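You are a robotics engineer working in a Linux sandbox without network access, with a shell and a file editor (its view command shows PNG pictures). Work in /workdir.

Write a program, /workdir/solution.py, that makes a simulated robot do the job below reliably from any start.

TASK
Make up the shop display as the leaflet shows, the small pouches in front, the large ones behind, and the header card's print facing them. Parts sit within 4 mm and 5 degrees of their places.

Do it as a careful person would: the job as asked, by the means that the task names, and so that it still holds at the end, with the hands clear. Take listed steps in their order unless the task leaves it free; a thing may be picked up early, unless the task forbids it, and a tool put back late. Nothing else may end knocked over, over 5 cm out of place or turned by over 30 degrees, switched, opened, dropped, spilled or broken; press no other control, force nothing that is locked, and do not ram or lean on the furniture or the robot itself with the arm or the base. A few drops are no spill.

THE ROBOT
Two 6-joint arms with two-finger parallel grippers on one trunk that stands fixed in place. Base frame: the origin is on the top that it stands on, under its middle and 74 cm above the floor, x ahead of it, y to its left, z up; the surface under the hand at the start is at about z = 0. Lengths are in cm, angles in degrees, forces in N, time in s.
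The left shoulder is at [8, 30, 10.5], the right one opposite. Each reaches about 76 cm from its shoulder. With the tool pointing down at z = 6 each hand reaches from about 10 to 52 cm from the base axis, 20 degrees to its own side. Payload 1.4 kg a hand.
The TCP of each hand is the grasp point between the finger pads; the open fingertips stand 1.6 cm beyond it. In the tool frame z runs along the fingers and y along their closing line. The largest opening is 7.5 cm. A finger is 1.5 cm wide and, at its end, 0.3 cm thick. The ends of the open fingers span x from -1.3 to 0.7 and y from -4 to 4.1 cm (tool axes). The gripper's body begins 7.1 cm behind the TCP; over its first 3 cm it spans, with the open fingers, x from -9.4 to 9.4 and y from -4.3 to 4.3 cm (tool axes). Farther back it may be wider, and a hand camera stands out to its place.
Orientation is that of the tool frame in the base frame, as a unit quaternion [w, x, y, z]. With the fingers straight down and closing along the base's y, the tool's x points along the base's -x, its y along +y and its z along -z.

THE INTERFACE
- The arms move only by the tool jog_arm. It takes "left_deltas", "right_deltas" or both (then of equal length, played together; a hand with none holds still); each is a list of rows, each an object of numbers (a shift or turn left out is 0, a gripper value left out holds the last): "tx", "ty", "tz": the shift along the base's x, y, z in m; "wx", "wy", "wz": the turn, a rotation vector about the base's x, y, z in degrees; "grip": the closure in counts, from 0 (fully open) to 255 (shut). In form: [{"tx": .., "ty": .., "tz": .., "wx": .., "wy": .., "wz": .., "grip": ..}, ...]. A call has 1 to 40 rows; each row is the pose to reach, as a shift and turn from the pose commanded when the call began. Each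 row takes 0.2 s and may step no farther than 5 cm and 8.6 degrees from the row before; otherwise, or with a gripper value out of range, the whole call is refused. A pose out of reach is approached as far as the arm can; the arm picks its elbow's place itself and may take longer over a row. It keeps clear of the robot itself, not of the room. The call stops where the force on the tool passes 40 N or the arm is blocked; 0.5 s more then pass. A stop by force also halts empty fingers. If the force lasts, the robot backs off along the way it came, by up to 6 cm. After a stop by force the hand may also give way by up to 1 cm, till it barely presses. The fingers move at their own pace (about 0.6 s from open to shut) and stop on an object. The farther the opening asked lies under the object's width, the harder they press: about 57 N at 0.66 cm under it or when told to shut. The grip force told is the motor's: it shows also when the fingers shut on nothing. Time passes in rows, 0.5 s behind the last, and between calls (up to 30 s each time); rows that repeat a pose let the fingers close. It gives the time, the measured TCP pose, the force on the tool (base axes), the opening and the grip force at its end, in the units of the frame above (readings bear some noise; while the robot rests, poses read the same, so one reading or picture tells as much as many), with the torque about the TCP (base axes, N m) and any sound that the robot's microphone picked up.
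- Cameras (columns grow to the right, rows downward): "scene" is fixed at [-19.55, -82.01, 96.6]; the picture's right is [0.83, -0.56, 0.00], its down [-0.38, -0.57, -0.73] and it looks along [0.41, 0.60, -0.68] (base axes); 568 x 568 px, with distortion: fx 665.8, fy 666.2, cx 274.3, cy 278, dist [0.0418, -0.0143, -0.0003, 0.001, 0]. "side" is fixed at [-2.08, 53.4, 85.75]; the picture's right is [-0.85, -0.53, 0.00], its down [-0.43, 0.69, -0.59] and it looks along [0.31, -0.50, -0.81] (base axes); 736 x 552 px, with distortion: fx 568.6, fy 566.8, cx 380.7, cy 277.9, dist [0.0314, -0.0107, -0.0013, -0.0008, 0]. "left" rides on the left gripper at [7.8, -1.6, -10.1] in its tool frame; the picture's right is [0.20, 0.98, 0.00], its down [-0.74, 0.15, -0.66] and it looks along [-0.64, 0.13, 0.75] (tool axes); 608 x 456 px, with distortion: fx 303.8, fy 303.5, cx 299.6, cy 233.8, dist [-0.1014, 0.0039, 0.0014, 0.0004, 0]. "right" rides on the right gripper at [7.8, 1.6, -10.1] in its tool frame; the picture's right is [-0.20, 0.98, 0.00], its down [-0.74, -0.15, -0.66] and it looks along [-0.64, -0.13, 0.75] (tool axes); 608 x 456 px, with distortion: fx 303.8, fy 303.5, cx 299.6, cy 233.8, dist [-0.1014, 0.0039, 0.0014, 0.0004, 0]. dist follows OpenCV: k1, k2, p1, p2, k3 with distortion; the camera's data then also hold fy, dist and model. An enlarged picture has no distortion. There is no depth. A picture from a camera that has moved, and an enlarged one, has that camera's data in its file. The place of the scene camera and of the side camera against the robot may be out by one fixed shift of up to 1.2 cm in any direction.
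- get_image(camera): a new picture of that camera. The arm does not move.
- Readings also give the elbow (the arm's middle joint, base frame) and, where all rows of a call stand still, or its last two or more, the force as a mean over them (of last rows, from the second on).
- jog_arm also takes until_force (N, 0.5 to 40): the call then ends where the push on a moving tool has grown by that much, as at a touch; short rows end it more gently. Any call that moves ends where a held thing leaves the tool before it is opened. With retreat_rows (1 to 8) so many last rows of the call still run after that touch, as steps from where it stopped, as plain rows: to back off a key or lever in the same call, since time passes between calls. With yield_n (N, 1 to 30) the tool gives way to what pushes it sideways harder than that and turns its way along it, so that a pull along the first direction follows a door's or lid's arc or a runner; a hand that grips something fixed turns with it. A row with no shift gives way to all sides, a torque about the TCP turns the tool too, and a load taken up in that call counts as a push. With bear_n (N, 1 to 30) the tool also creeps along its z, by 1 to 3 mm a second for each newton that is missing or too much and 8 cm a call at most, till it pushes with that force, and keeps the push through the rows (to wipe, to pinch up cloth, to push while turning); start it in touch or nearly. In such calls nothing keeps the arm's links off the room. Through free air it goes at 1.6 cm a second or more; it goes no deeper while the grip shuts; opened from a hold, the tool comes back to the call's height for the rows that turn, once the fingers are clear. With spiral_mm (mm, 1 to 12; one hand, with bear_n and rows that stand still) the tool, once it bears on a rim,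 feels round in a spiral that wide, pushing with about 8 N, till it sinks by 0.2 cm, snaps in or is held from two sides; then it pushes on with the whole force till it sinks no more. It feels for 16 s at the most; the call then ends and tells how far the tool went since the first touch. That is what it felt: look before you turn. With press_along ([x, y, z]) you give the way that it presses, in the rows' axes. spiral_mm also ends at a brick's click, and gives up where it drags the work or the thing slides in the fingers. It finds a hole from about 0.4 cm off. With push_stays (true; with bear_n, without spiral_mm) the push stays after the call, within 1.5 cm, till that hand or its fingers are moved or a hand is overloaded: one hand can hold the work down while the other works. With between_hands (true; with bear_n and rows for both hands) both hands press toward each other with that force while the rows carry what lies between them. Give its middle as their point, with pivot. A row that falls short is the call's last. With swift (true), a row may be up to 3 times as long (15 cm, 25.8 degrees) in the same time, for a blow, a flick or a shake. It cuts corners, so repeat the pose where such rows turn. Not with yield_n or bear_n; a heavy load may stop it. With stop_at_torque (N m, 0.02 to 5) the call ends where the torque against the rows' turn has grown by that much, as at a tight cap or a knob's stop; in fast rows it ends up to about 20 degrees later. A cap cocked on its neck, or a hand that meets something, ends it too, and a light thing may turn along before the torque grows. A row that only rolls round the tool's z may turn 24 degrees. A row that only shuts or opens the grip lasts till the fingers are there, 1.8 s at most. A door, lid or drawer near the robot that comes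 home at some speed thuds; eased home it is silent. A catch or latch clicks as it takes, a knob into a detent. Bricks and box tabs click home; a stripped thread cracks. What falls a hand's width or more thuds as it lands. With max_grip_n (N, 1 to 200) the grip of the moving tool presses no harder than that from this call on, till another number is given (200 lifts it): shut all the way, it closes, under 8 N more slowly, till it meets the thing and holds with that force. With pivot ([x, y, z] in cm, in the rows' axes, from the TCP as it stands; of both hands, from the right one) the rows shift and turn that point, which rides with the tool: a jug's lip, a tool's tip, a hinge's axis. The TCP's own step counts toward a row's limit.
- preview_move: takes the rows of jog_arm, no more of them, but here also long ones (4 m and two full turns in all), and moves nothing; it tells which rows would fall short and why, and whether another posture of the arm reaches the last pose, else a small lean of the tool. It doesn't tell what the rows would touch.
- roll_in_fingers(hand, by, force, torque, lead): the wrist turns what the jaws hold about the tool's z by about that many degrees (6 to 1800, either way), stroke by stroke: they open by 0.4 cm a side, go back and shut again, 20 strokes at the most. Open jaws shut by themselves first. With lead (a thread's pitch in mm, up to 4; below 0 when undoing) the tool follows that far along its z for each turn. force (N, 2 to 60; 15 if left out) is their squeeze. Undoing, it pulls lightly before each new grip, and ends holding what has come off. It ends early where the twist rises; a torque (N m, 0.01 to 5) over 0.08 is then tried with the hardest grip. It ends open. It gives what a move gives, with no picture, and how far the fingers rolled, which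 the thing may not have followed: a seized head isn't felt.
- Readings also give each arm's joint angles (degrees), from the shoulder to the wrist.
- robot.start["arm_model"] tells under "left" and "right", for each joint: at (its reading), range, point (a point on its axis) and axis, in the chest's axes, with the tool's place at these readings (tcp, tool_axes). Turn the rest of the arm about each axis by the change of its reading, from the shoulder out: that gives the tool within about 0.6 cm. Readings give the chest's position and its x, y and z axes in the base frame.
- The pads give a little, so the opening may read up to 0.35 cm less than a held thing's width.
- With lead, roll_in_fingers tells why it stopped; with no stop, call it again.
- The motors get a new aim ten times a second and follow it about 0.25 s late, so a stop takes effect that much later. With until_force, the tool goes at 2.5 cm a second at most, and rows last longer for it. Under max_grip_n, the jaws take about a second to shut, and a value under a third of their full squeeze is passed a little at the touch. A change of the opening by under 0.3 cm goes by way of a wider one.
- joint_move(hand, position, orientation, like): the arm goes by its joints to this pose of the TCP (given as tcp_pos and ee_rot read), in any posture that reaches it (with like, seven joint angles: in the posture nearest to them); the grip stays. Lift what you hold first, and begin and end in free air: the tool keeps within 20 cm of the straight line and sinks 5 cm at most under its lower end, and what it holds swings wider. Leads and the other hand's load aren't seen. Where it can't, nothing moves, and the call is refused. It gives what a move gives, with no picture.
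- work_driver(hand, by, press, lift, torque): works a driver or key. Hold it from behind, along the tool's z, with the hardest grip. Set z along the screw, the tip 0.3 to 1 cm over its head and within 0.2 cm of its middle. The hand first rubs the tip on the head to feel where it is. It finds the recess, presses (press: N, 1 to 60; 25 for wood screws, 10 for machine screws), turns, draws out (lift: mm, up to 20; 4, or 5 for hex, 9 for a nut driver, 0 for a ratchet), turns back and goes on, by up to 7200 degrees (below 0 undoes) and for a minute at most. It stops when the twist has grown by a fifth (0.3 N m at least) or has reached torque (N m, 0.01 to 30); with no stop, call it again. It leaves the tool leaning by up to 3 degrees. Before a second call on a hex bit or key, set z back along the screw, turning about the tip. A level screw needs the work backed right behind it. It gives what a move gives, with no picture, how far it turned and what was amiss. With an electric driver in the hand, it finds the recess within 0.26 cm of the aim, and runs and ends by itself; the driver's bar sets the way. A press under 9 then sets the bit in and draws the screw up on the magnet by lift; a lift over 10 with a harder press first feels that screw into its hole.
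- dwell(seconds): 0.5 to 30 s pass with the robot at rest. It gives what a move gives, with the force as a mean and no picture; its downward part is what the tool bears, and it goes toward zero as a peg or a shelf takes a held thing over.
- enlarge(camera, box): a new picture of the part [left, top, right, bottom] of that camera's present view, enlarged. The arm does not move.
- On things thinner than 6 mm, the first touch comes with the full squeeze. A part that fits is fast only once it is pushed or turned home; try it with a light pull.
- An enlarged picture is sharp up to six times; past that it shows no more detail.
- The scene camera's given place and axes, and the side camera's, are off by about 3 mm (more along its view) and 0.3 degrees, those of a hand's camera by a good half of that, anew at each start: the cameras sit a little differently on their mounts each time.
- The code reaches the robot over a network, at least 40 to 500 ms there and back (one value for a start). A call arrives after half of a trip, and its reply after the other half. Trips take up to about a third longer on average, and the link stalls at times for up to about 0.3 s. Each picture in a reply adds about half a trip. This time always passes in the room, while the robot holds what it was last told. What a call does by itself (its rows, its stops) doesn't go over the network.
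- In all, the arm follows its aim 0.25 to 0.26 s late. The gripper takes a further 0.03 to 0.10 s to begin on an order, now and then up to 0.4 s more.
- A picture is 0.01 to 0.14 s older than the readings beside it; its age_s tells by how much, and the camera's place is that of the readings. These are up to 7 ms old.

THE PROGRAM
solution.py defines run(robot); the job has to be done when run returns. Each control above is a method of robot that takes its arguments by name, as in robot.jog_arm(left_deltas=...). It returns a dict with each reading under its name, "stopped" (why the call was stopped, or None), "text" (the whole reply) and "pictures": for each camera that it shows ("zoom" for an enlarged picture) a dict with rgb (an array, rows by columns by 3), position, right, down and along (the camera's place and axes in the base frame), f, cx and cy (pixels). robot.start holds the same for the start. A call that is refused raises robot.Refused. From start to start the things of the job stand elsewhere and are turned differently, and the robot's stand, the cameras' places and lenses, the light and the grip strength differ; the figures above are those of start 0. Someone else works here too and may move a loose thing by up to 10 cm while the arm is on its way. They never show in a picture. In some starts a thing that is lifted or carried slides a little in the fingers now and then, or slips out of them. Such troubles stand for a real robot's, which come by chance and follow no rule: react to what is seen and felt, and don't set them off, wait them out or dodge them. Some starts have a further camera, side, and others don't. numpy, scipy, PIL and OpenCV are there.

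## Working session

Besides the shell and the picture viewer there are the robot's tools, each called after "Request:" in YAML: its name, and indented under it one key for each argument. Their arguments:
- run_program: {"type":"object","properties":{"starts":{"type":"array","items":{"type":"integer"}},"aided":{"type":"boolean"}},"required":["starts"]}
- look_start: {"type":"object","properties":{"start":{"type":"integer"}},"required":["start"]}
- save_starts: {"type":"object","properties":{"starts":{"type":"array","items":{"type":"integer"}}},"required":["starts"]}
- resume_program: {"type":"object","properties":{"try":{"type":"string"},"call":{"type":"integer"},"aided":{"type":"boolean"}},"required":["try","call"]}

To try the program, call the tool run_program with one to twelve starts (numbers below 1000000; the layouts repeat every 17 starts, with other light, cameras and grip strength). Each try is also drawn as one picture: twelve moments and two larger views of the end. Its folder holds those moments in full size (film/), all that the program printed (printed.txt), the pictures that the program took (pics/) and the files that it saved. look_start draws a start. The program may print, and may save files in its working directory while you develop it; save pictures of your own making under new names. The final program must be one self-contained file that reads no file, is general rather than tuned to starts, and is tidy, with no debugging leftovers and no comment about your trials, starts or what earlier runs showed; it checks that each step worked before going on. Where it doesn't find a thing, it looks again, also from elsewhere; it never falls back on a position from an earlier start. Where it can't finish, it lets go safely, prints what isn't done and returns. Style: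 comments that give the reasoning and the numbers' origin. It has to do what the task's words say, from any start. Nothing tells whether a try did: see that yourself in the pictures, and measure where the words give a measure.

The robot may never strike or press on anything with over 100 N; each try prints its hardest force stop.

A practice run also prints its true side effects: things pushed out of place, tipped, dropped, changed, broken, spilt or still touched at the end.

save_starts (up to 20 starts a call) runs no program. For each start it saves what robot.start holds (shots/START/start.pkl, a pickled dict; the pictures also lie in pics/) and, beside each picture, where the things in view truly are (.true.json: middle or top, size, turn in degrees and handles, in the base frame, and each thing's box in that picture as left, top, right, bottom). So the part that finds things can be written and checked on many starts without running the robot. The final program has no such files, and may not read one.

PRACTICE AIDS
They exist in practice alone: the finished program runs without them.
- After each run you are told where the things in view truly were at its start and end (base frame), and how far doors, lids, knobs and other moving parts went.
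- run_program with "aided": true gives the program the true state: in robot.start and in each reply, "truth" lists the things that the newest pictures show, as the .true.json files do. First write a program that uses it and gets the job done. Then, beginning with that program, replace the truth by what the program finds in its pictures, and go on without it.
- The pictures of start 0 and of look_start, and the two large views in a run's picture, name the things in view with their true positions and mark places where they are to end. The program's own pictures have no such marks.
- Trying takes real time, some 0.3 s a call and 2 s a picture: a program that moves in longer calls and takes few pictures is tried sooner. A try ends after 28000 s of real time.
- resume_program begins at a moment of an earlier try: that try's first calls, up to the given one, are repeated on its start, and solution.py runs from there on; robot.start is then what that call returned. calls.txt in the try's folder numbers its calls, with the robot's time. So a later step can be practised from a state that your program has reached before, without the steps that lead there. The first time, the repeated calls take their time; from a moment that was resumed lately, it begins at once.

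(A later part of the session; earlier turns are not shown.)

```bash
cd /workdir; cat src/c_vision.py src/d_find.py
```

```text
# ------------------------------------------------------------- fitting models to pictures

TONE_WEIGHT = np.array([1.0, 2.0, 2.0])


def tones(rgb):
    """Log brightness, warmth and greenness; the 30 keeps dark grain from reading as colour."""
    total = rgb.sum(-1) + 30
    red, green, blue = rgb[..., 0], rgb[..., 1], rgb[..., 2]
    return np.stack([np.log(total), (red - blue) / total, (green - (red + blue) / 2) / total], -1)


def picture_pose(picture):
    u, _, vt = np.linalg.svd(np.array([picture["right"], picture["down"], picture["along"]], float).T)
    return pose(u @ vt, picture["position"])


class View:
    """A picture, its camera's pose T, and the pixels that the robot itself covers."""

    def __init__(self, picture, T=None):
        self.rgb, self.lens = picture["rgb"], None
        self.height, self.width = self.rgb.shape[:2]
        self.focal = np.array([picture["f"], picture.get("fy", picture["f"])], float)
        self.centre = np.array([picture["cx"], picture["cy"]], float)
        self.dist = np.array(picture.get("dist", np.zeros(5)), float)
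        self.T = picture_pose(picture) if T is None else T
        self.smooth = cv2.GaussianBlur(self.rgb.astype(np.float32), (0, 0), 0.7)
        self.covered = np.zeros((self.height, self.width), np.uint8)

    @property
    def eye(self):
        return self.T[:3, 3]

    def project(self, points):
        """Pixels and depths."""
        Q = (points - self.eye) @ self.T[:3, :3]
        x, y = Q[..., 0] / np.maximum(Q[..., 2], 0.5), Q[..., 1] / np.maximum(Q[..., 2], 0.5)
        k1, k2, p1, p2, _ = self.dist
        r2 = np.minimum(x * x + y * y, 2.5)
        gain = 1 + k1 * r2 + k2 * r2 * r2
        bent = np.stack([x * gain + 2 * p1 * x * y + p2 * (r2 + 2 * x * x),
                         y * gain + 2 * p2 * x * y + p1 * (r2 + 2 * y * y)], -1)
        return bent * self.focal + self.centre, Q[..., 2]

    def slack(self, points):
        """Pixels that an edge there may be out by: one, and 0.6 mm for the error of the models."""
        return np.hypot(1, 0.06 * self.focal[0] / np.maximum(norm(points - self.eye), 6))

    def rays(self, pixels):
        xy = cv2.undistortPoints(((pixels - self.centre) / self.focal).reshape(-1, 1, 2), np.eye(3), self.dist)
        return unit(np.c_[xy[:, 0], np.ones(len(xy))] @ self.T[:3, :3].T)

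    def lookup(self, image, pixels):
        column = np.clip(np.rint(pixels[..., 0]), 0, self.width - 1).astype(int)
        return image[np.clip(np.rint(pixels[..., 1]), 0, self.height - 1).astype(int), column]

    def shows(self, points, border=4):
        """The points' pixels, and whether they are in the picture and not covered."""
        pixels, depth = self.project(points)
        inside = (pixels > border).all(-1) & (pixels < np.array([self.width, self.height]) - 1 - border).all(-1)
        return pixels, inside & (depth > 2) & (self.lookup(self.covered, pixels) == 0)

    def cover_spheres(self, centres, radii):
        around = np.linspace(0, 2 * np.pi, 12, endpoint=False)[:, None]
        for centre, radius in zip(centres, radii):
            sight = unit(centre - self.eye)
            a = unit(np.cross(sight, self.T[:3, 1]))
            self.cover_hull(centre + radius * (np.cos(around) * a + np.sin(around) * np.cross(sight, a)))

    def cover_hull(self, points):
        pixels, depth = self.project(points)
        if depth.min() > 1:
            cv2.fillConvexPoly(self.covered, cv2.convexHull(np.rint(pixels).astype(np.int32)), 1)

    def cover_gripper(self, tool, opening, pad=0.2):
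        """The camera's own fingers and body, as convex pieces with a margin for the mount."""
        # Finger sections: z, x from, x to, thickness.
        sections = [(1.6, -0.65, 0.65, 0.27), (-1.3, -3.0, 0.7, 0.65), (-6.8, -8.5, 0.7, 2.7), (-8.5, -10, 0.7, 2.7)]
        for side, pair in itertools.product((-1, 1), zip(sections, sections[1:])):
            self.cover_hull(apply(tool, [(x, side * (opening / 2 + y), z + pad) for z, a, b, thick in pair
                                         for x in (a - pad, b + pad) for y in (-pad, thick + pad)]))
        self.cover_hull(apply(tool, list(itertools.product((-6, 1), (-4.6, 4.6), (-6.2, -10.5)))))


class Edges:
    """Points along the visible edges of some things, each with the direction across it in the
    picture and the change of tone that is expected in that direction. Offsets across an edge are
    counted in steps of its slack."""

    def __init__(self, view, targets, others=(), gap=5):
        lines = np.concatenate([apply(T, solid.lines(apply(inv(T), view.eye))) for solid, T in targets])
        along = lines[:, 1] - lines[:, 0]
        ends = view.project(lines)[0]
        length = (np.minimum(norm(ends[:, 1] - ends[:, 0]), norm(along) * view.focal[0] / 6)
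                  / view.slack(lines.mean(1)))
        count = np.minimum(length / gap + (np.arange(len(lines)) * 0.618) % 1, 300).astype(int)
        line = np.repeat(np.arange(len(lines)), count)
        share = (np.arange(len(line)) - np.repeat(np.cumsum(count) - count, count) + 0.5) / count[line]
        points = lines[line, 0] + along[line] * share[:, None]
        keep = np.unique(np.rint(points / 0.03).astype(int) @ (1, 1 << 16, 1 << 32), return_index=True)[1]
        keep = keep[view.shows(points[keep])[1]]
        points, along = points[keep], unit(along[line[keep]])

        # An edge shows where the rays just to either side of it meet different surfaces.
        reach, sight = norm(points - view.eye), unit(points - view.eye)
        across = unit(np.cross(sight, along))
        (near_a, mat_a, normal_a), (near_b, mat_b, normal_b) = (
            cast([*targets, *others], view.eye, unit(points + side * 0.012 * across - view.eye)) for side in (-1, 1))
        change = LOOK[mat_b] - LOOK[mat_a]
        # Faces that look up are lighter; wood is lighter or darker than the table by the light.
        change[:, 0] += 0.45 * (normal_b[:, 2] - normal_a[:, 2]) - 0.2 * (norm(normal_b) - norm(normal_a))
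        change[(mat_a != mat_b) & (np.minimum(mat_a, mat_b) <= WOOD)
               & ~np.isin(np.maximum(mat_a, mat_b), (WHITE, NAVY, PAPER)), 0] = 0
        change *= TONE_WEIGHT
        with np.errstate(invalid="ignore"):
            # A hollow corner only darkens softly, so it can't be placed.
            hollow = ((np.abs(near_a - near_b) < 0.35) & (mat_a == mat_b)
                      & (((normal_b - normal_a) * across).sum(1) < 0))
        keep = ((np.abs(np.minimum(near_a, near_b) - reach) < 0.35) & ~hollow & (norm(change) > 0.15)
                & (mat_a != UNKNOWN) & (mat_b != UNKNOWN))
        self.view, self.points, self.change = view, points[keep], unit(change[keep])
        self.pixels = view.project(self.points)[0]
        self.along = unit(view.project(self.points + 0.02 * along[keep])[0] - self.pixels)
        sideways = view.project(self.points + 0.02 * across[keep])[0] - self.pixels
        self.slack = view.slack(self.points)[:, None]
        self.across = unit(sideways - (sideways * self.along).sum(1)[:, None] * self.along) * self.slack

    def __len__(self):
        return len(self.points)

    def move(self, M):
        self.points = apply(M, self.points)
        self.pixels = self.view.project(self.points)[0]

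    def jacobian(self, centre):
        """Steps across each edge for a unit of each part of a twist about centre."""
        return np.stack([((self.view.project(apply(twist(x, centre), self.points))[0] - self.pixels)
                          * self.across).sum(1) * 1e3 for x in 1e-3 * np.eye(6)], 1) / self.slack ** 2

    def profiles(self, reach, rows=slice(None)):
        """Offsets across the edges in half steps, and at each the change of tone in the expected
        direction and the plain contrast."""
        offsets, rgb = np.arange(-reach - 1, reach + 1.01, 0.5), 0
        for aside in (-1.5, 0, 1.5):
            at = ((self.pixels[rows] + aside * self.along[rows])[:, None]
                  + self.across[rows, None] * offsets[:, None]).astype(np.float32)
            rgb = rgb + cv2.remap(self.view.smooth, at, None, cv2.INTER_LINEAR, borderMode=cv2.BORDER_REPLICATE) / 3
        tone = tones(rgb) * TONE_WEIGHT
        strength = ((tone[:, 4:] - tone[:, :-4]) * self.change[rows, None]).sum(2)
        strength *= self.view.lookup(self.view.covered, at[:, 2:-2]) == 0
        return offsets[2:-2], strength.astype(np.float32), norm(rgb[:, 3:-1] - rgb[:, 1:-3])

    def match(self, reach):
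        """Offset of the best fitting edge in the picture within reach, and whether there is one."""
        offsets, strength, contrast = self.profiles(reach)
        peak = (strength >= cv2.dilate(strength, np.ones((1, 5)))) & (strength > 0.035)
        peak[:, [0, 1, -2, -1]] = False
        score = peak * np.minimum(strength, 0.2) * np.exp(-0.5 * (offsets / (0.6 * reach)) ** 2)
        row, k = np.arange(len(self)), np.clip(score.argmax(1), 3, len(offsets) - 4)
        k += contrast[row[:, None], k[:, None] + np.arange(-2, 3)].argmax(1) - 2
        a, b, c = (contrast[row, k + i] for i in (-1, 0, 1))
        return offsets[k] + 0.5 * np.clip((a - c) / np.minimum(2 * (a - 2 * b + c), -1e-6), -0.5, 0.5), score.max(1) > 0


def rough_twist(edge_sets, centre, covariance):
    """Search the prior for the twist that lays the most edge points on edges of the pictures:
    random tries, then ever finer ones round the best."""
    root = np.linalg.cholesky(covariance)
    rows = slice(None, None, 1 + sum(map(len, edge_sets)) // 350)
    J = np.concatenate([edges.jacobian(centre)[rows] @ root for edges in edge_sets]).astype(np.float32)
    scatter = np.percentile(norm(J), 70)
    reach = int(np.clip(3 * scatter, 6, 120))
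    strength = np.concatenate([edges.profiles(reach, rows)[1] for edges in edge_sets])
    peak = (strength > 0.042) & (strength >= cv2.dilate(strength, np.ones((1, 5))))
    index, width = np.arange(peak.shape[1]), peak.shape[1]
    before = index - np.maximum.accumulate(np.where(peak, index, -999), 1)
    after = np.minimum.accumulate(np.where(peak, index, 999)[:, ::-1], 1)[:, ::-1] - index
    to_peak = np.minimum(before, after) / 2
    tries, step, tolerance = np.vstack([np.zeros(6), RNG.normal(size=(4000, 6))]), 0.5, max(scatter / 4, 1.2)
    while True:
        table = np.exp(-0.5 * (to_peak / tolerance) ** 2)
        table -= table.mean(1, keepdims=True)
        table[:, [0, -1]] = 0
        column = np.clip(2 * (tries.astype(np.float32) @ J.T + reach) + 0.5, 0, width - 1).astype(int)
        score = table.ravel()[column + np.arange(len(J)) * width].mean(1) - 0.002 * (tries ** 2).sum(1)
        best = tries[np.argsort(-score)[:60]]
        if tolerance <= 1.2 and step < 0.1:
            return root @ best[0]
        tolerance, step = max(tolerance * 0.75, 1.2), step * 0.72
        shape = np.linalg.cholesky(np.linalg.inv(2 * J.T @ J / len(J) / tolerance ** 2 + np.eye(6) / max(step, 0.15) ** 2))
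        tries = np.vstack([best, np.repeat(best, 25, 0) + RNG.normal(size=(1500, 6)) @ shape.T])


class Fit:
    """The rigid move M of the targets that lays their edges on those in the views, given a prior
    covariance about centre. count edge points agree to a step; share is their part of all, and
    worst their part of those that tell the level direction which fits least."""

    def __init__(self, views, targets, others, centre, covariance, search=True):
        def sample(x):
            sets = [Edges(view, moved(twist(x, centre), targets), others) for view in views]
            return [edges for edges in sets if len(edges) > 3]

        self.M, self.centre, self.information = np.eye(4), centre, np.zeros((6, 6))
        self.covariance, self.count, self.share, self.worst, self.expected = covariance, 0, 0.0, 0.0, 0
        x, prior = np.zeros(6), np.linalg.inv(covariance)
        edge_sets = sample(x)
        if search and edge_sets:
            x = rough_twist(edge_sets, centre, covariance)
            edge_sets = sample(x)
        for reach in (6, 5, 4, 3, 3):
            if reach == 4:
                edge_sets = sample(x)
            if not edge_sets:
                return
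            offsets, found = (np.concatenate(part) for part in zip(*[edges.match(reach) for edges in edge_sets]))
            J = np.concatenate([edges.jacobian(centre + x[:3]) for edges in edge_sets])
            dx = np.zeros(6)
            for _ in range(6):
                # Neighbouring points err alike, so each counts as if it were good to 2.5 steps.
                weight = found / (1 + ((offsets - J @ dx) / (0.25 * reach)) ** 2) ** 2 / 6
                information = J.T @ (J * weight[:, None])
                dx = np.linalg.solve(information + prior, J.T @ (weight * offsets) - prior @ x)
            for edges in edge_sets:
                edges.move(twist(dx, centre + x[:3]))
            x = np.r_[x[:3] + dx[:3], rotvec(rot(dx[3:]) @ rot(x[3:]))]
        self.x, self.M, self.information = x, twist(x, centre), information
        self.covariance = np.linalg.inv(information + prior)
        agree = found & (np.abs(offsets - J @ dx) < 1)
        self.expected, self.count, self.share = len(found), int(agree.sum()), agree.mean()
        J = unit(J[:, :2])
        self.worst = np.linalg.eigvals(np.linalg.solve(J.T @ J + 4 * np.eye(2), J[agree].T @ J[agree] + 2 * np.eye(2))).real.min()

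    @property
    def good(self):
        """Fits that hold have shares of 0.55 to 0.95, those that miss mostly under 0.45."""
        return self.share > 0.5 and self.count > 20

    @property
    def firm(self):
        """A box that has slid along its sides still fits half of its edges."""
        return self.good and self.worst > 0.45
# --------------------------------------------------------- searching the whole table top

def likelihoods():
    """Log chance of each colour class in a picture (columns) for each true material (rows)."""
    table = np.full((INK + 1, UNKNOWN + 1), 0.015)
    for material, chances in {
            TABLE: {TABLE: 0.7, WHITE: 0.17, WOOD: 0.04}, ROOM: {TABLE: 0.25, WHITE: 0.6, WOOD: 0.15},
            WOOD: {WOOD: 0.8, TABLE: 0.06, WHITE: 0.03}, WHITE: {WHITE: 0.4, TABLE: 0.5, WOOD: 0.06},
            PAPER: {WHITE: 0.75, TABLE: 0.12, WOOD: 0.1}, INK: {WOOD: 0.75, WHITE: 0.15, TABLE: 0.1},
            NAVY: {NAVY: 0.5, BLUE: 0.3, TABLE: 0.08, WHITE: 0.06},
            **{c: {c: 0.85, TABLE: 0.04, WHITE: 0.02, WOOD: 0.02} for c in COLOURS}}.items():
        table[material, list(chances)] = list(chances.values())
    table[BLUE, NAVY], table[:, UNKNOWN] = 0.1, 1
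    return np.log(table).astype(np.float32)


LIKELIHOOD = likelihoods()
TABLE_TOP = np.array([(x, y, 0.0) for x in range(4, 62, 2) for y in range(-50, 62, 2)])


def balanced(view):
    """Hue, saturation and value, after the grey table has given the white balance."""
    pixels, shown = view.shows(TABLE_TOP)
    samples = view.lookup(view.smooth, pixels[shown]) if shown.sum() > 40 else view.smooth[::8, ::8].reshape(-1, 3)
    saturation = 1 - samples.min(1) / (samples.max(1) + 1)
    samples = samples[saturation <= max(min(np.percentile(saturation, 60), 0.22), np.percentile(saturation, 10))]
    grey = np.median(samples[samples.sum(1) >= np.percentile(samples.sum(1), 20)], 0)
    return cv2.split(cv2.cvtColor(view.smooth / grey.astype(np.float32), cv2.COLOR_RGB2HSV))


def colour_classes(view):
    """Each pixel's material by its hue."""
    hue, saturation, value = balanced(view)
    hue = (hue + 30) % 360 - 30
    seen = np.where(value > 1.2, WHITE, TABLE).astype(np.uint8)
    for material, low, high, least in ((WOOD, 20, 48, 0.26), (ORANGE, 7, 23, 0.55), (RED, -15, 7, 0.45),
                                       (GREEN, 70, 130, 0.4), (NAVY, 210, 250, 0.27), (BLUE, 215, 250, 0.62)):
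        seen[(hue > low) & (hue <= high) & (saturation > least) & (value > 0.12)] = material
    return seen


def print_classes(view):
    """WHITE for paper and wall alike, WOOD for anything printed on white."""
    _, saturation, value = balanced(view)
    size = int(view.focal[0] * 10 / norm(view.eye - (55, 15, 10))) | 1
    lightness = cv2.blur(value * (1 - saturation), (size // 10 | 1,) * 2)
    paper = cv2.morphologyEx(lightness, cv2.MORPH_CLOSE, np.ones((size, size), np.uint8))
    return np.where(paper < 1.05, TABLE, np.where(lightness < 0.8 * paper, WOOD, WHITE)).astype(np.uint8)


def skin_of(things, step):
    rows = [(solid.skin(step), T) for solid, T in things]
    return np.vstack([np.c_[apply(T, skin[:, :3]), skin[:, 3:6] @ T[:3, :3].T, skin[:, 6]] for skin, T in rows])


def grid(x, y, step):
    return np.array([(a, b, 0.0) for a in np.arange(x[0], x[1] + 1e-6, step) for b in np.arange(y[0], y[1] + 1e-6, step)])


def around(p, half, step):
    return grid((p[0] - half, p[0] + half), (p[1] - half, p[1] + half), step)


class Survey:
    """Tells how much better the pictures' colours are explained with a thing at some place than
    without it: the gain in log chance, summed over its visible surface in square cm."""

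    CELL = 3

    def __init__(self, views, classify=colour_classes):
        self.views, self.seen = views, [classify(view) for view in views]
        for view, seen in zip(views, self.seen):
            seen[view.covered > 0] = seen[[0, -1]] = seen[:, [0, -1]] = UNKNOWN
        self.rays = [view.rays(np.mgrid[:view.height:self.CELL, :view.width:self.CELL].reshape(2, -1).T[:, ::-1]
                               + (self.CELL - 1) / 2) for view in views]

    def layer(self, things):
        """Distance and material of the things on a coarse raster of each picture."""
        return [cast(things, view.eye, rays)[:2] for view, rays in zip(self.views, self.rays)]

    @staticmethod
    def merge(layers):
        merged = []
        for stack in zip(*layers):
            distance, material = (np.array(part) for part in zip(*stack))
            merged.append((distance.min(0), np.take_along_axis(material, distance.argmin(0)[None], 0)[0]))
        return merged

    def contradictions(self, things):
        """Raster cells of each picture with a colour missing or a pouch's colour in excess; two
        cells, about a centimetre, are allowed for."""
        def near(image, *materials):
            return cv2.dilate(np.isin(image, materials).astype(np.uint8), np.ones((5, 5))) > 0

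        for seen, (_, material) in zip(self.seen, self.layer(things)):
            seen = seen[::self.CELL, ::self.CELL]
            material = material.reshape(seen.shape)
            odd = (material == WOOD) & ~near(seen, WOOD, ORANGE, UNKNOWN)
            for colour in COLOURS:
                alike = {BLUE: NAVY, ORANGE: WOOD}.get(colour, colour)
                odd |= (material == colour) & ~near(seen, colour, alike, UNKNOWN)
                odd |= (seen == colour) & ~near(material, colour, alike, PAPER)
            yield cv2.morphologyEx(odd.astype(np.uint8), cv2.MORPH_OPEN, np.ones((2, 2))) > 0

    def probe(self, skin, places):
        """For a skin shifted to each of the places: what every picture shows at its points."""
        probes = []
        for view, seen in zip(self.views, self.seen):
            points = (places[:, None] + skin[:, :3]).astype(np.float32)
            to_eye = view.eye.astype(np.float32) - points
            distance = np.sqrt(np.einsum("ijk,ijk->ij", to_eye, to_eye))
            area = np.einsum("ijk,jk->ij", to_eye, skin[:, 3:6].astype(np.float32)) / distance
            place, point = np.nonzero(area > 0)
            pixels, depth = view.project(points[place, point])
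            column, row = np.clip(pixels + 0.5, 0, (view.width - 1, view.height - 1)).astype(np.int32).T
            shown = (depth > 3) & (seen[row, column] != UNKNOWN)
            place, point, column, row = place[shown], point[shown], column[shown], row[shown]
            probes.append((place.astype(np.int32), point.astype(np.int16), seen[row, column],
                           row // self.CELL * -(-view.width // self.CELL) + column // self.CELL,
                           distance[place, point], area[place, point]))
        return probes, len(places)

    def gains(self, probe, materials, backdrop):
        probes, count = probe
        total, materials = np.zeros(count), materials.astype(int)
        for (place, point, seen, cell, distance, area), (far, behind) in zip(probes, backdrop):
            gain = LIKELIHOOD[materials[point], seen] - LIKELIHOOD[behind[cell], seen]
            total += np.bincount(place, gain * area * (distance < far[cell] + 0.3), count)
        return total

    def best_poses(self, skin, places, turns, backdrop, count, step):
        """The best few distinct (gain, pose) among the places and turns, each refined."""
        def scores(T, spots):
            turned = np.c_[apply(T, skin[:, :3]), skin[:, 3:6] @ T[:3, :3].T]
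            return self.gains(self.probe(turned, spots), skin[:, 6], backdrop)

        table, found = np.array([scores(T, places) for T in turns]), []
        for _ in range(count):
            k, i = np.unravel_index(table.argmax(), table.shape)
            alike = [norm(rotvec(T @ inv(turns[k]))) < 25 * DEG for T in turns]
            table[np.ix_(alike, norm(places - places[i]) < 2.6 * step)] = -np.inf
            T, place = turns[k], places[i]
            for scale in (1, 0.4):
                spots = around(place, step * scale, step * scale / 2)
                options = [turn(2, angle * scale * DEG) @ T for angle in (-6, -3, 0, 3, 6)]
                local = np.array([scores(option, spots) for option in options])
                k, i = np.unravel_index(local.argmax(), local.shape)
                T, place = options[k], spots[i]
            found.append((local.max(), shift(*place) @ T))
        return sorted(found, key=lambda entry: -entry[0])


def yaws(low, high, step):
    return turn(2, np.arange(low, high, step) * DEG)


def best_fitting(views, poses, things, others, covariance):
    """Of several rough poses of the things, the one whose edges fit best, with the count and
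    share of fitting edge points. Each picture is fitted alone, as each camera errs its own way."""
    results = []
    for T in poses:
        fits = [Fit([view], moved(T, things), others, T[:3, 3], covariance) for view in views]
        best = max(fits, key=lambda fit: 2 * fit.count - fit.expected)
        # With the camera's error, the thing seems above or below the table: follow the line of sight.
        seen, eye = best.M @ T, views[fits.index(best)].eye
        seen[:3, 3] -= (seen[:3, 3] - eye) * seen[2, 3] / (seen[2, 3] - eye[2])
        results.append((sum(max(2.5 * fit.count - fit.expected, 0) for fit in fits), flatten(seen), best))
    return max(results, key=lambda result: result[0])[1:]


ROUGH = spread((1.2, 1.2, 1), (0.5, 0.5, 3))


def find_tray(survey, backdrop, places, contents, others):
    """The tray's outline doesn't tell front from back; the edges of its labels and slot do."""
    rough = survey.best_poses(skin_of(contents, 3), places, yaws(0, 180 if len(contents) == 1 else 360, 12), backdrop, 4, 2)
    poses = [T @ turn(2, flip) for gain, T in rough if gain >= min(0.5 * rough[0][0], rough[0][0]) for flip in (0, np.pi)]
    return best_fitting(survey.views, poses, contents, others, ROUGH)


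def find_rack(survey, backdrop, places, contents, others, guesses):
    rough = survey.best_poses(skin_of(contents, 4), places, yaws(0, 360, 12), backdrop, 3, 2)
    return best_fitting(survey.views, guesses + [T for _, T in rough], contents, others, ROUGH)


def find_leaflet(views, places, others):
    """The wall is as white as the sheet, so it is told by where its title and pictures are."""
    pictures = ([(10, 28.9, 10, 1), (10, 5.2, 3.2, 3.2), (-10, 5, 4.4, 3.4)] + [(y, 22.1, 3.9, 2.3) for y in (15, 5, -5, -15)]
                + [(15, 13.3, 3.9, 2.3), (5, 13.2, 2.8, 2.5), (-5, 13.3, 2.4, 2.5)])
    lean = turn(1, LEAFLET_LEAN)
    rows = [[*apply(lean, (-0.3, y, z)), *apply(lean, (-4, 0, 0)),
             INK if any(abs(y - a) < wide and abs(z - b) < high for a, b, wide, high in pictures) else PAPER]
            for y in np.arange(-19, 20, 2) for z in np.arange(1, 30, 2)]
    survey = Survey(views, print_classes)
    backdrop = [(distance, np.full_like(material, ROOM)) for distance, material in survey.layer(others)]
    return survey.best_poses(np.array(rows), places, yaws(-70, 71, 10), backdrop, 5, 2.5)[0]


def find_pouches(survey, backdrop, places, solids):
    """Gain and place of each standing pouch. They hide one another, so each in turn is put at its
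    best place among the others, and pouches of one colour are tried in each other's places."""
    skins = [solid.skin(1.3) for solid in solids]
    probes = {}
    for solid, skin in zip(solids, skins):
        if solid.high[2] not in probes:
            probes[solid.high[2]] = survey.probe(skin, places)
    spot, layers, gain = {}, {}, {}

    def best(i, leave_out, near=None):
        rest = [j for j in spot if j not in leave_out]
        behind = survey.merge([backdrop] + [layers[j] for j in rest])

        def pick(spots, probe):
            gains = survey.gains(probe, skins[i][:, 6], behind)
            for j in rest:
                gains[norm(spots - spot[j]) < 2 * POUCH_RADIUS - 0.6] = -np.inf
            return gains.max(), spots[gains.argmax()]

        if near is None:
            near = pick(places, probes[solids[i].high[2]])[1]
        spots = around(near, 1.8, 0.3)
        return pick(spots, survey.probe(skins[i], spots))

    def put(i, found):
        gain[i], spot[i] = found
        layers[i] = survey.layer([(solids[i], shift(*spot[i]))])

    order = sorted(range(len(solids)), key=lambda i: -solids[i].high[2])
    for _ in range(4):
        before = dict(spot)
        for i in order:
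            put(i, best(i, [i]))
        for i, j in itertools.combinations(order, 2):
            if solids[i].materials[0] == solids[j].materials[0]:
                kept, swapped = ([best(i, [i, j], spot[a]), best(j, [i, j], spot[b])] for a, b in ((i, j), (j, i)))
                if swapped[0][0] + swapped[1][0] > kept[0][0] + kept[1][0]:
                    put(i, swapped[0])
                    put(j, swapped[1])
        if before and all(norm(before[i] - spot[i]) < 0.7 for i in order):
            break
    return [(gain[i], spot[i]) for i in range(len(solids))]
```

```bash
cd /workdir; cat src/e_plan.py src/f_arm.py
```

```text
# ------------------------------------------------------------------------ keeping clear

def chain(link, a, b, radius, count):
    return [(link, *p, radius) for p in np.linspace(a, b, count)]


# The arm as spheres (link, x, y, z, radius), sized from pictures of it; link 6 is the tool.
ARM_SPHERES = np.array(
    chain(1, (0, 0, 8), (0, 0, 22), 3.8, 5)
    + chain(2, (0, -2, 0), (0, 2, 0), 3.8, 2) + chain(2, (5, -2, 6), (5, 2, 6), 3.5, 2)
    + chain(2, (9, 0, 6), (24.5, 0, 6), 3.6, 5)
    + chain(3, (4, 0, 4), (7.4, 0, 0), 3.2, 2)
    + [(3, 7.4 + 1.6 * np.cos(a), 1.6 * np.sin(a), z, 1.6) for a in np.arange(6) * np.pi / 3 for z in (5.5, 8.2)]
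    + chain(6, (-4.4, 0, -11.5), (-4.4, 0, -16.6), 3.1, 3)
    + [(6, x, y, z, 1.1) for x in np.linspace(-8.5, -0.4, 6) for y in (-3.2, 3.2) for z in (-7.9, -9.3)]
    + [(6, x, y, -8.6, 1.4) for x in (-8.3, -0.6) for y in (-1.1, 1.1)])
# One finger, measured from its pad's face: wedge-shaped, straight on the camera's side.
FINGER_SPHERES = np.array(
    [(0, 0.1, 1.25, 0.35), (0.3, 0.2, 0.3, 0.35), (-0.9, 0.2, 0.3, 0.35), (0.2, 0.25, -1.0, 0.45),
     (-2.0, 0.25, -1.0, 0.45), (0.1, 0.5, -2.5, 0.65), (-3.2, 0.5, -2.5, 0.65), (-1.5, 0.5, -2.5, 0.65),
     (-0.1, 0.8, -4.2, 0.9), (-4.6, 0.8, -4.2, 0.9), (-2.3, 0.8, -4.2, 0.9),
     (-0.5, 1.3, -6.2, 1.3), (-3.2, 1.3, -6.2, 1.3), (-6.0, 1.3, -6.2, 1.3), (-8.7, 1.3, -6.9, 1.3)])
FULL_OPENING = 7.5


def spheres_of(hand, opening=FULL_OPENING, load=()):
    """All spheres of an arm; load holds (x, y, z, radius) rows in the tool frame."""
    side = -1 if hand == "left" else 1
    camera = chain(6, (0.5, 0.6 * side, -11.5), (6, 1.4 * side, -11.3), 0.9, 4) + [(6, 8.5, 1.8 * side, -11.2, 1.9)]
    fingers = [(6, x, s * (y + opening / 2), z, r) for x, y, z, r in FINGER_SPHERES for s in (-1, 1)]
    return np.vstack([ARM_SPHERES, camera, fingers] + [(6, *row) for row in load])


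def spheres_in(solid):
    """Rows of (x, y, z, radius) that stand for a carried pouch or card."""
    if isinstance(solid, Round):
        return np.array([(0, 0, z, POUCH_RADIUS) for z in np.linspace(1.5, solid.high[2] - 2, 4)])
    xs, zs = (np.linspace(solid.low[i] + 0.3, solid.high[i] - 0.3, int((solid.high - solid.low)[i] / 2) + 2) for i in (0, 2))
    return np.array([(x, 0, z, 0.4) for i, x in enumerate(xs) for j, z in enumerate(zs)
                     if x in xs[[0, -1]] or z in zs[[0, -1]] or i % 2 + j % 2 == 0])


def place_spheres(frames, spheres):
    frames = frames[..., spheres[:, 0].astype(int), :3, :]
    return (frames[..., :3] @ spheres[:, 1:4, None])[..., 0] + frames[..., 3]


class Obstacles:
    """The table, boxes (pose, low corner, high corner) and rods (end, end, radius). Where things
    may stand that aren't known yet, the hand has to stay over the height floor."""

    def __init__(self, boxes, rods, floor=0.0):
        frames = np.array([inv(T @ shift(*np.add(low, high) / 2)) for T, low, high in boxes])
        self.axes = frames[:, :3, :3].transpose(2, 1, 0).reshape(3, -1).astype(np.float32)
        self.origin = frames[:, :3, 3].T.ravel().astype(np.float32)
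        self.half = np.array([np.subtract(high, low) / 2 for _, low, high in boxes], np.float32).T
        self.start = np.array([rod[0] for rod in rods], np.float32)
        along = np.array([rod[1] for rod in rods], np.float32) - self.start
        self.length, self.along = norm(along), unit(along)
        self.radius, self.floor = np.array([rod[2] for rod in rods], np.float32), floor

    def distance(self, points):
        P = points.reshape(-1, 3).astype(np.float32)
        out = np.abs(P @ self.axes + self.origin).reshape(len(P), 3, -1) - self.half
        boxes = np.sqrt((np.maximum(out, 0) ** 2).sum(1)) + np.minimum(out.max(1), 0)
        t = P @ self.along.T - (self.start * self.along).sum(1)
        u = np.clip(t, 0, self.length)
        square = (P * P).sum(1)[:, None] - 2 * P @ self.start.T + (self.start ** 2).sum(1) - 2 * t * u + u * u
        rods = np.sqrt(np.maximum(square, 0)) - self.radius
        return np.minimum(P[:, 2], np.minimum(boxes.min(1), rods.min(1))).reshape(points.shape[:-1])


class Planner:
    """Ways through joint space that keep one arm, with its load, clear of the obstacles."""

    def __init__(self, arm, spheres, obstacles):
        self.arm, self.spheres, self.obstacles = arm, spheres, obstacles
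        self.outer = spheres[:, 0] >= 3

    def gaps(self, q):
        """Each sphere's place, and its distance from the obstacles and from its own arm. The robot
        goes by its readings in keeping off itself, and wants 1.3 cm more than it needs at the shoulder."""
        P = place_spheres(links(self.arm.base, q), self.spheres)
        frames, foot = links(self.arm.nominal, q - self.arm.errors[:6]), self.arm.nominal[:3, 3]
        read, own = place_spheres(frames, self.spheres), P[..., 2] - self.obstacles.floor
        shoulder, elbow = frames[..., 1, None, :3, 3], frames[..., 2, None, :3, 3]
        for a, b, radius in ((foot * (1, 1, 0), foot, 5.0), (shoulder, 0.75 * shoulder + 0.25 * elbow, 5.1), (shoulder, elbow, 3.8)):
            u = np.clip(((read - a) * (b - a)).sum(-1) / ((b - a) ** 2).sum(-1), 0, 1)
            own = np.minimum(own, norm(read - a - u[..., None] * (b - a)) - radius - self.arm.shyness)
        return P, np.minimum(self.obstacles.distance(P), np.where(self.outer, own, np.inf)) - self.spheres[:, 4]

    def clearance(self, q):
        return self.gaps(q)[1].min(-1)

    def way(self, start, goal, margin):
        """Corner angles from start to goal, or None. The margin holds but for the ends, where a sphere
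        that is nearer than that has to gain room as it moves away."""
        ends = [self.gaps(q) for q in (start, goal)]

        def clear(q):
            (P, gaps), need = self.gaps(q), margin
            for there, gap in ends:
                need = np.minimum(need, gap - 0.15 + 0.1 * norm(P - there))
            return (gaps >= need).all() and usual_posture(q).all()

        def free(a, b):
            # The weights are each joint's longest lever, so nothing moves over 1.2 cm a step.
            q = np.linspace(a, b, int(norm((b - a) * (55, 55, 42, 32, 28, 16)) / 1.2) + 2)
            return clear(q[4::9] if len(q) > 4 else q) and clear(q)

        if free(start, goal):
            return [start, goal]
        trees = [[[start]], [[goal]]]
        for attempt in range(2000):
            grown, other = trees[attempt % 2], trees[1 - attempt % 2]
            route = grown[RNG.integers(len(grown)) if attempt > 40 else 0]
            # Most ways round lead over things, so new corners lean toward a raised arm.
            step = RNG.normal(size=6) * (0.3, 0.2, 0.2, 0.3, 0.3, 0.5) + (0, -0.25, 0, -0.1, 0, 0)
            q = np.clip(route[-1] + step * RNG.uniform(0.3, 1.15) ** 2, *(self.arm.limits + (4 * DEG, -4 * DEG)).T)
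            if not free(route[-1], q):
                continue
            grown.append(route + [q])
            for rest in sorted(other, key=lambda r: norm(r[-1] - q))[:3]:
                if free(q, rest[-1]):
                    corners = (grown[-1] + rest[::-1])[::1 if attempt % 2 == 0 else -1]
                    short, i = [start], 0
                    while i < len(corners) - 1:
                        i = next(j for j in range(len(corners) - 1, i, -1)
                                 if j == i + 1 or free(corners[i], corners[j]))
                        short.append(corners[i])
                    return short
        return None


def usual_posture(q):
    """Rows give tool poses, and the robot finds the same angles for them only away from the
    stretched elbow and with the wrist ahead of the arm's foot."""
    slope = q[..., 1] + q[..., 2]
    ahead = (SHOULDER + UPPER_ARM * np.sin(q[..., 1]) + FOREARM[0] * np.cos(slope) + FOREARM[1] * np.sin(slope)
             + WRIST * np.cos(slope + q[..., 3]))
    return (ahead > 5) & (q[..., 2] > -66 * DEG)
# ------------------------------------------------------------------------------- the arms

class Arm:
    """An arm with its gripper and camera. Its readings are out by degrees, so it keeps a model of
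    their errors; angles q, the tool's pose and all goals are the true ones by that model."""

    # Spread of the errors: the joints' zeros, the twist of the arm's foot, that of the camera's mount.
    ERRORS = np.r_[np.array([1.2, 1.2, 1.2, 3.5, 2.5, 2.5]) * DEG, 1.8, 1.0, 0.7, np.array([0.5, 1.2, 0.3]) * DEG,
                   [0.25] * 3, [0.2 * DEG] * 3]
    # What the model leaves over: the gears' play and the links' sag.
    REST = spread(0.08, 0.2)

    def __init__(self, robot, hand):
        self.robot, self.hand, self.nominal = robot, hand, ARM_BASE[hand]
        self.note(robot.start)
        self.home, self.command = self.reading, forward(self.nominal, self.reading)
        self.lens = View(robot.start["pictures"][hand])
        self.mount = inv(self.command) @ self.lens.T
        self.lens.cover_gripper(self.command, FULL_OPENING)
        self.lead, self.wanted, self.shyness = np.zeros(6), self.reading, 0.0
        self.sightings, self.calibrated = [], False
        self.calibrate()

    def note(self, reply):
        R = Rotation.from_quat(np.roll(reply[f"{self.hand}_ee_rot"], -1)).as_matrix()
        self.reply, self.opening = reply, reply[f"{self.hand}_opening"]
        self.reading = inverse(self.nominal, pose(R, reply[f"{self.hand}_tcp_pos"]))

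    @property
    def q(self):
        return self.reading + self.errors[:6]

    @property
    def aim(self):
        return self.wanted + self.errors[:6]

    @property
    def pose(self):
        return forward(self.base, self.q)

    def angles(self, T):
        return inverse(self.base, T)

    def room(self, q):
        """Angle left to the nearest joint limit; negative if beyond one or out of reach. The
        elbow's last degrees add little reach, so they count for less."""
        room = np.minimum(q - self.limits[:, 0], self.limits[:, 1] - q).min(-1)
        return np.where(usual_posture(q), np.minimum(room, 0.3 * (q[..., 2] + 62 * DEG)), -1.0)

    # The model of its errors

    def camera(self, reading, errors=None):
        errors = self.errors if errors is None else errors
        base = twist(errors[6:12], self.nominal[:3, 3]) @ self.nominal
        return forward(base, reading + errors[:6]) @ self.mount @ twist(errors[12:], np.zeros(3))

    def sensitivity(self, reading):
        """The camera's twist for one standard deviation of each error."""
        T = self.camera(reading)
        return np.stack([difference(T, self.camera(reading, self.errors + step)) for step in np.diag(self.ERRORS / 100)], 1) * 100

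    def calibrate(self):
        """Fit the errors to the sightings (reading, camera pose, information). Besides, the tool
        is within about a centimetre of its reading in the starting posture."""
        self.errors = np.zeros(len(self.ERRORS))
        for step in range(8):
            J, T = self.sensitivity(self.home), self.camera(self.home)
            lever = (T @ inv(self.mount) - T)[:3, 3]
            J = J[:3] + np.cross(J[3:].T, lever).T
            miss = forward(self.nominal, self.home)[:3, 3] - T[:3, 3] - lever
            A, b = np.eye(len(self.ERRORS)) + J.T @ J, J.T @ miss - self.errors / self.ERRORS
            for reading, T, information in self.sightings:
                J, miss = self.sensitivity(reading), difference(self.camera(reading), T)
                W = np.linalg.solve(np.eye(6) + information @ self.REST, information)
                if step > 2:
                    W = W / (1 + miss @ W @ miss / 20)
                A, b = A + J.T @ W @ J, b + J.T @ W @ miss
            self.errors = self.errors + np.linalg.solve(A, b) * self.ERRORS
        self.doubt = np.linalg.inv(A)
        self.base = twist(self.errors[6:12], self.nominal[:3, 3]) @ self.nominal
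        # The robot keeps its readings within their ranges; the hard stops lie 2 degrees past those.
        self.limits = LIMITS + np.clip(self.errors[:6, None], (-2 * DEG, -np.inf), (np.inf, 2 * DEG))

    # Looking

    def look(self):
        picture = self.robot.get_image(camera=self.hand)["pictures"][self.hand]
        self.reading = inverse(self.nominal, picture_pose(picture) @ inv(self.mount))
        view = View(picture, self.camera(self.reading))
        view.cover_gripper(self.pose, self.opening, 0.2 if self.sightings else 0.4)
        return view

    def preview(self, q):
        """The camera as it would stand at these angles, for telling what it would show."""
        self.lens.T = self.camera(q - self.errors[:6])
        return self.lens

    def looking_at(self, target, nearest, farthest, count=1500):
        """Random reachable angles from which the camera has the target over the fingers."""
        offset = target - self.base[:3, 3]
        tools = pointing(np.arctan2(offset[1], offset[0]) + RNG.normal(size=count) * 50 * DEG,
                         RNG.uniform(-15, 85, count) * DEG, RNG.normal(size=count) * 15 * DEG)
        sight = unit(np.c_[RNG.uniform(-0.2, 0.2, count), RNG.uniform(-0.3, -0.05, count), np.ones(count)])
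        local = apply(self.mount, sight * RNG.uniform(nearest, farthest, (count, 1)))
        tools[:, :3, 3] = target - np.einsum("ijk,ik->ij", tools[:, :3, :3], local)
        q = self.angles(tools)
        return q[(self.room(q) > 8 * DEG) & (np.abs(q[:, 4]) < 60 * DEG)]

    # Moving

    def jog(self, poses, **extra):
        rows = [dict(zip(("tx", "ty", "tz", "wx", "wy", "wz"),
                         (difference(self.command, T) / np.repeat((100, DEG), 3)).tolist()), **extra) for T in poses]
        self.note(self.robot.jog_arm(**{f"{self.hand}_deltas": rows}))
        self.command = poses[-1]
        stopped, short = self.reply["stopped"], "out of reach" in self.reply["text"]
        if stopped or short:
            self.shyness += 0.5 * ("would meet" in self.reply["text"])
            self.resume()
            raise Surprise(f"the {self.hand} arm {stopped}") if stopped else Trouble(f"the {self.hand} arm fell short")

    def resume(self):
        """When a call ends early, the commanded pose isn't known; a move to where the tool is sets it."""
        self.command, self.lead, self.wanted = forward(self.nominal, self.reading), np.zeros(6), self.reading
        position, orientation, like = (list(self.reply[f"{self.hand}_{key}"]) for key in ("tcp_pos", "ee_rot", "joint angles"))
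        with suppress(self.robot.Refused):
            self.note(self.robot.joint_move(hand=self.hand, position=position, orientation=orientation, like=like))

    def follow(self, corners, pace=3.6):
        """Go through these angles, at most pace cm a row. The arm is a quarter second late, so
        each sharp corner is held for a row."""
        def commands(q):
            return forward(self.nominal, np.clip(q - self.errors[:6] + self.lead, *LIMITS.T))

        corners, poses = np.array(corners), []
        bends = np.r_[(unit(np.diff(corners[:-1], axis=0)) * unit(np.diff(corners[1:], axis=0))).sum(1) < 0.9, False]
        for a, b, bend in zip(corners, corners[1:], bends):
            fine = commands(np.linspace(a, b, 13))
            steps = np.array([difference(A, B) for A, B in zip(fine, fine[1:])])
            count = int(12 * max(norm(steps[:, :3]).max() / pace, norm(steps[:, 3:]).max() / (1.9 * pace * DEG))) + 1
            poses += [*commands(np.linspace(a, b, count + 1)[1:])] + [fine[-1]] * int(bend)
        poses[:1] = between(self.command, poses[0], 4.8, 8.3 * DEG)
        # In 22 rows the tool turns by less than half a turn, which a rotation vector can tell.
        for first in range(0, len(poses), 22):
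            self.jog(poses[first:first + 22])
        self.wanted = corners[-1] - self.errors[:6]

    def line(self, *goals, pace=1.0):
        """Straight from the last aim through the tool poses."""
        poses = [forward(self.base, self.aim)]
        for goal in goals:
            poses += between(poses[-1], goal, pace * 0.95, pace * 1.8 * DEG)
        q = self.angles(np.array(poses))
        if self.room(q).min() < -1.5 * DEG:
            raise Trouble(f"out of the {self.hand} arm's reach")
        self.follow(q, pace)

    def settle(self, points, tolerance=0.08, tries=4):
        """Friction leaves each joint some tenths of a degree short, so add what is missing to the
        command till these points of the tool frame are where the aim puts them."""
        for _ in range(tries):
            if norm(apply(self.pose, points) - apply(forward(self.base, self.aim), points)).max() < tolerance:
                break
            self.lead = np.clip(self.lead + self.aim - self.q, -1.2 * DEG, 1.2 * DEG)
            self.follow([self.aim] * 3)

    def relax(self):
        """Command the pose that it is in, so that it stops pressing and won't jump."""
        self.lead = np.zeros(6)
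        self.follow([self.q] * 2)

    def grip(self, opening):
        self.jog([self.command] * 3, grip=round(255 * (1 - opening / FULL_OPENING)))

    def column(self, T, height, pivot=(0, 0, 0)):
        """Angles for rising straight up from the tool pose T. Higher up the wrist can't point
        straight down, so the tool tilts outward, about the pivot (tool frame), as far as it must."""
        angles, tilt, centre = [self.angles(T)], 0.0, apply(T, pivot)
        axis = np.cross(unit((centre - self.base[:3, 3]) * (1, 1, 0)), UP)
        for z in np.linspace(0, height, int(height) + 2)[1:]:
            tilts = tilt + np.arange(0, 6, 0.5) * DEG
            q = self.angles(np.array([twist(np.r_[z * UP, axis * angle], centre) @ T for angle in tilts]))
            usable = np.flatnonzero(self.room(q) >= min(self.room(angles[0]), 4 * DEG))
            if not len(usable):
                break
            tilt = tilts[usable[0]]
            angles.append(q[usable[0]])
        return angles
```

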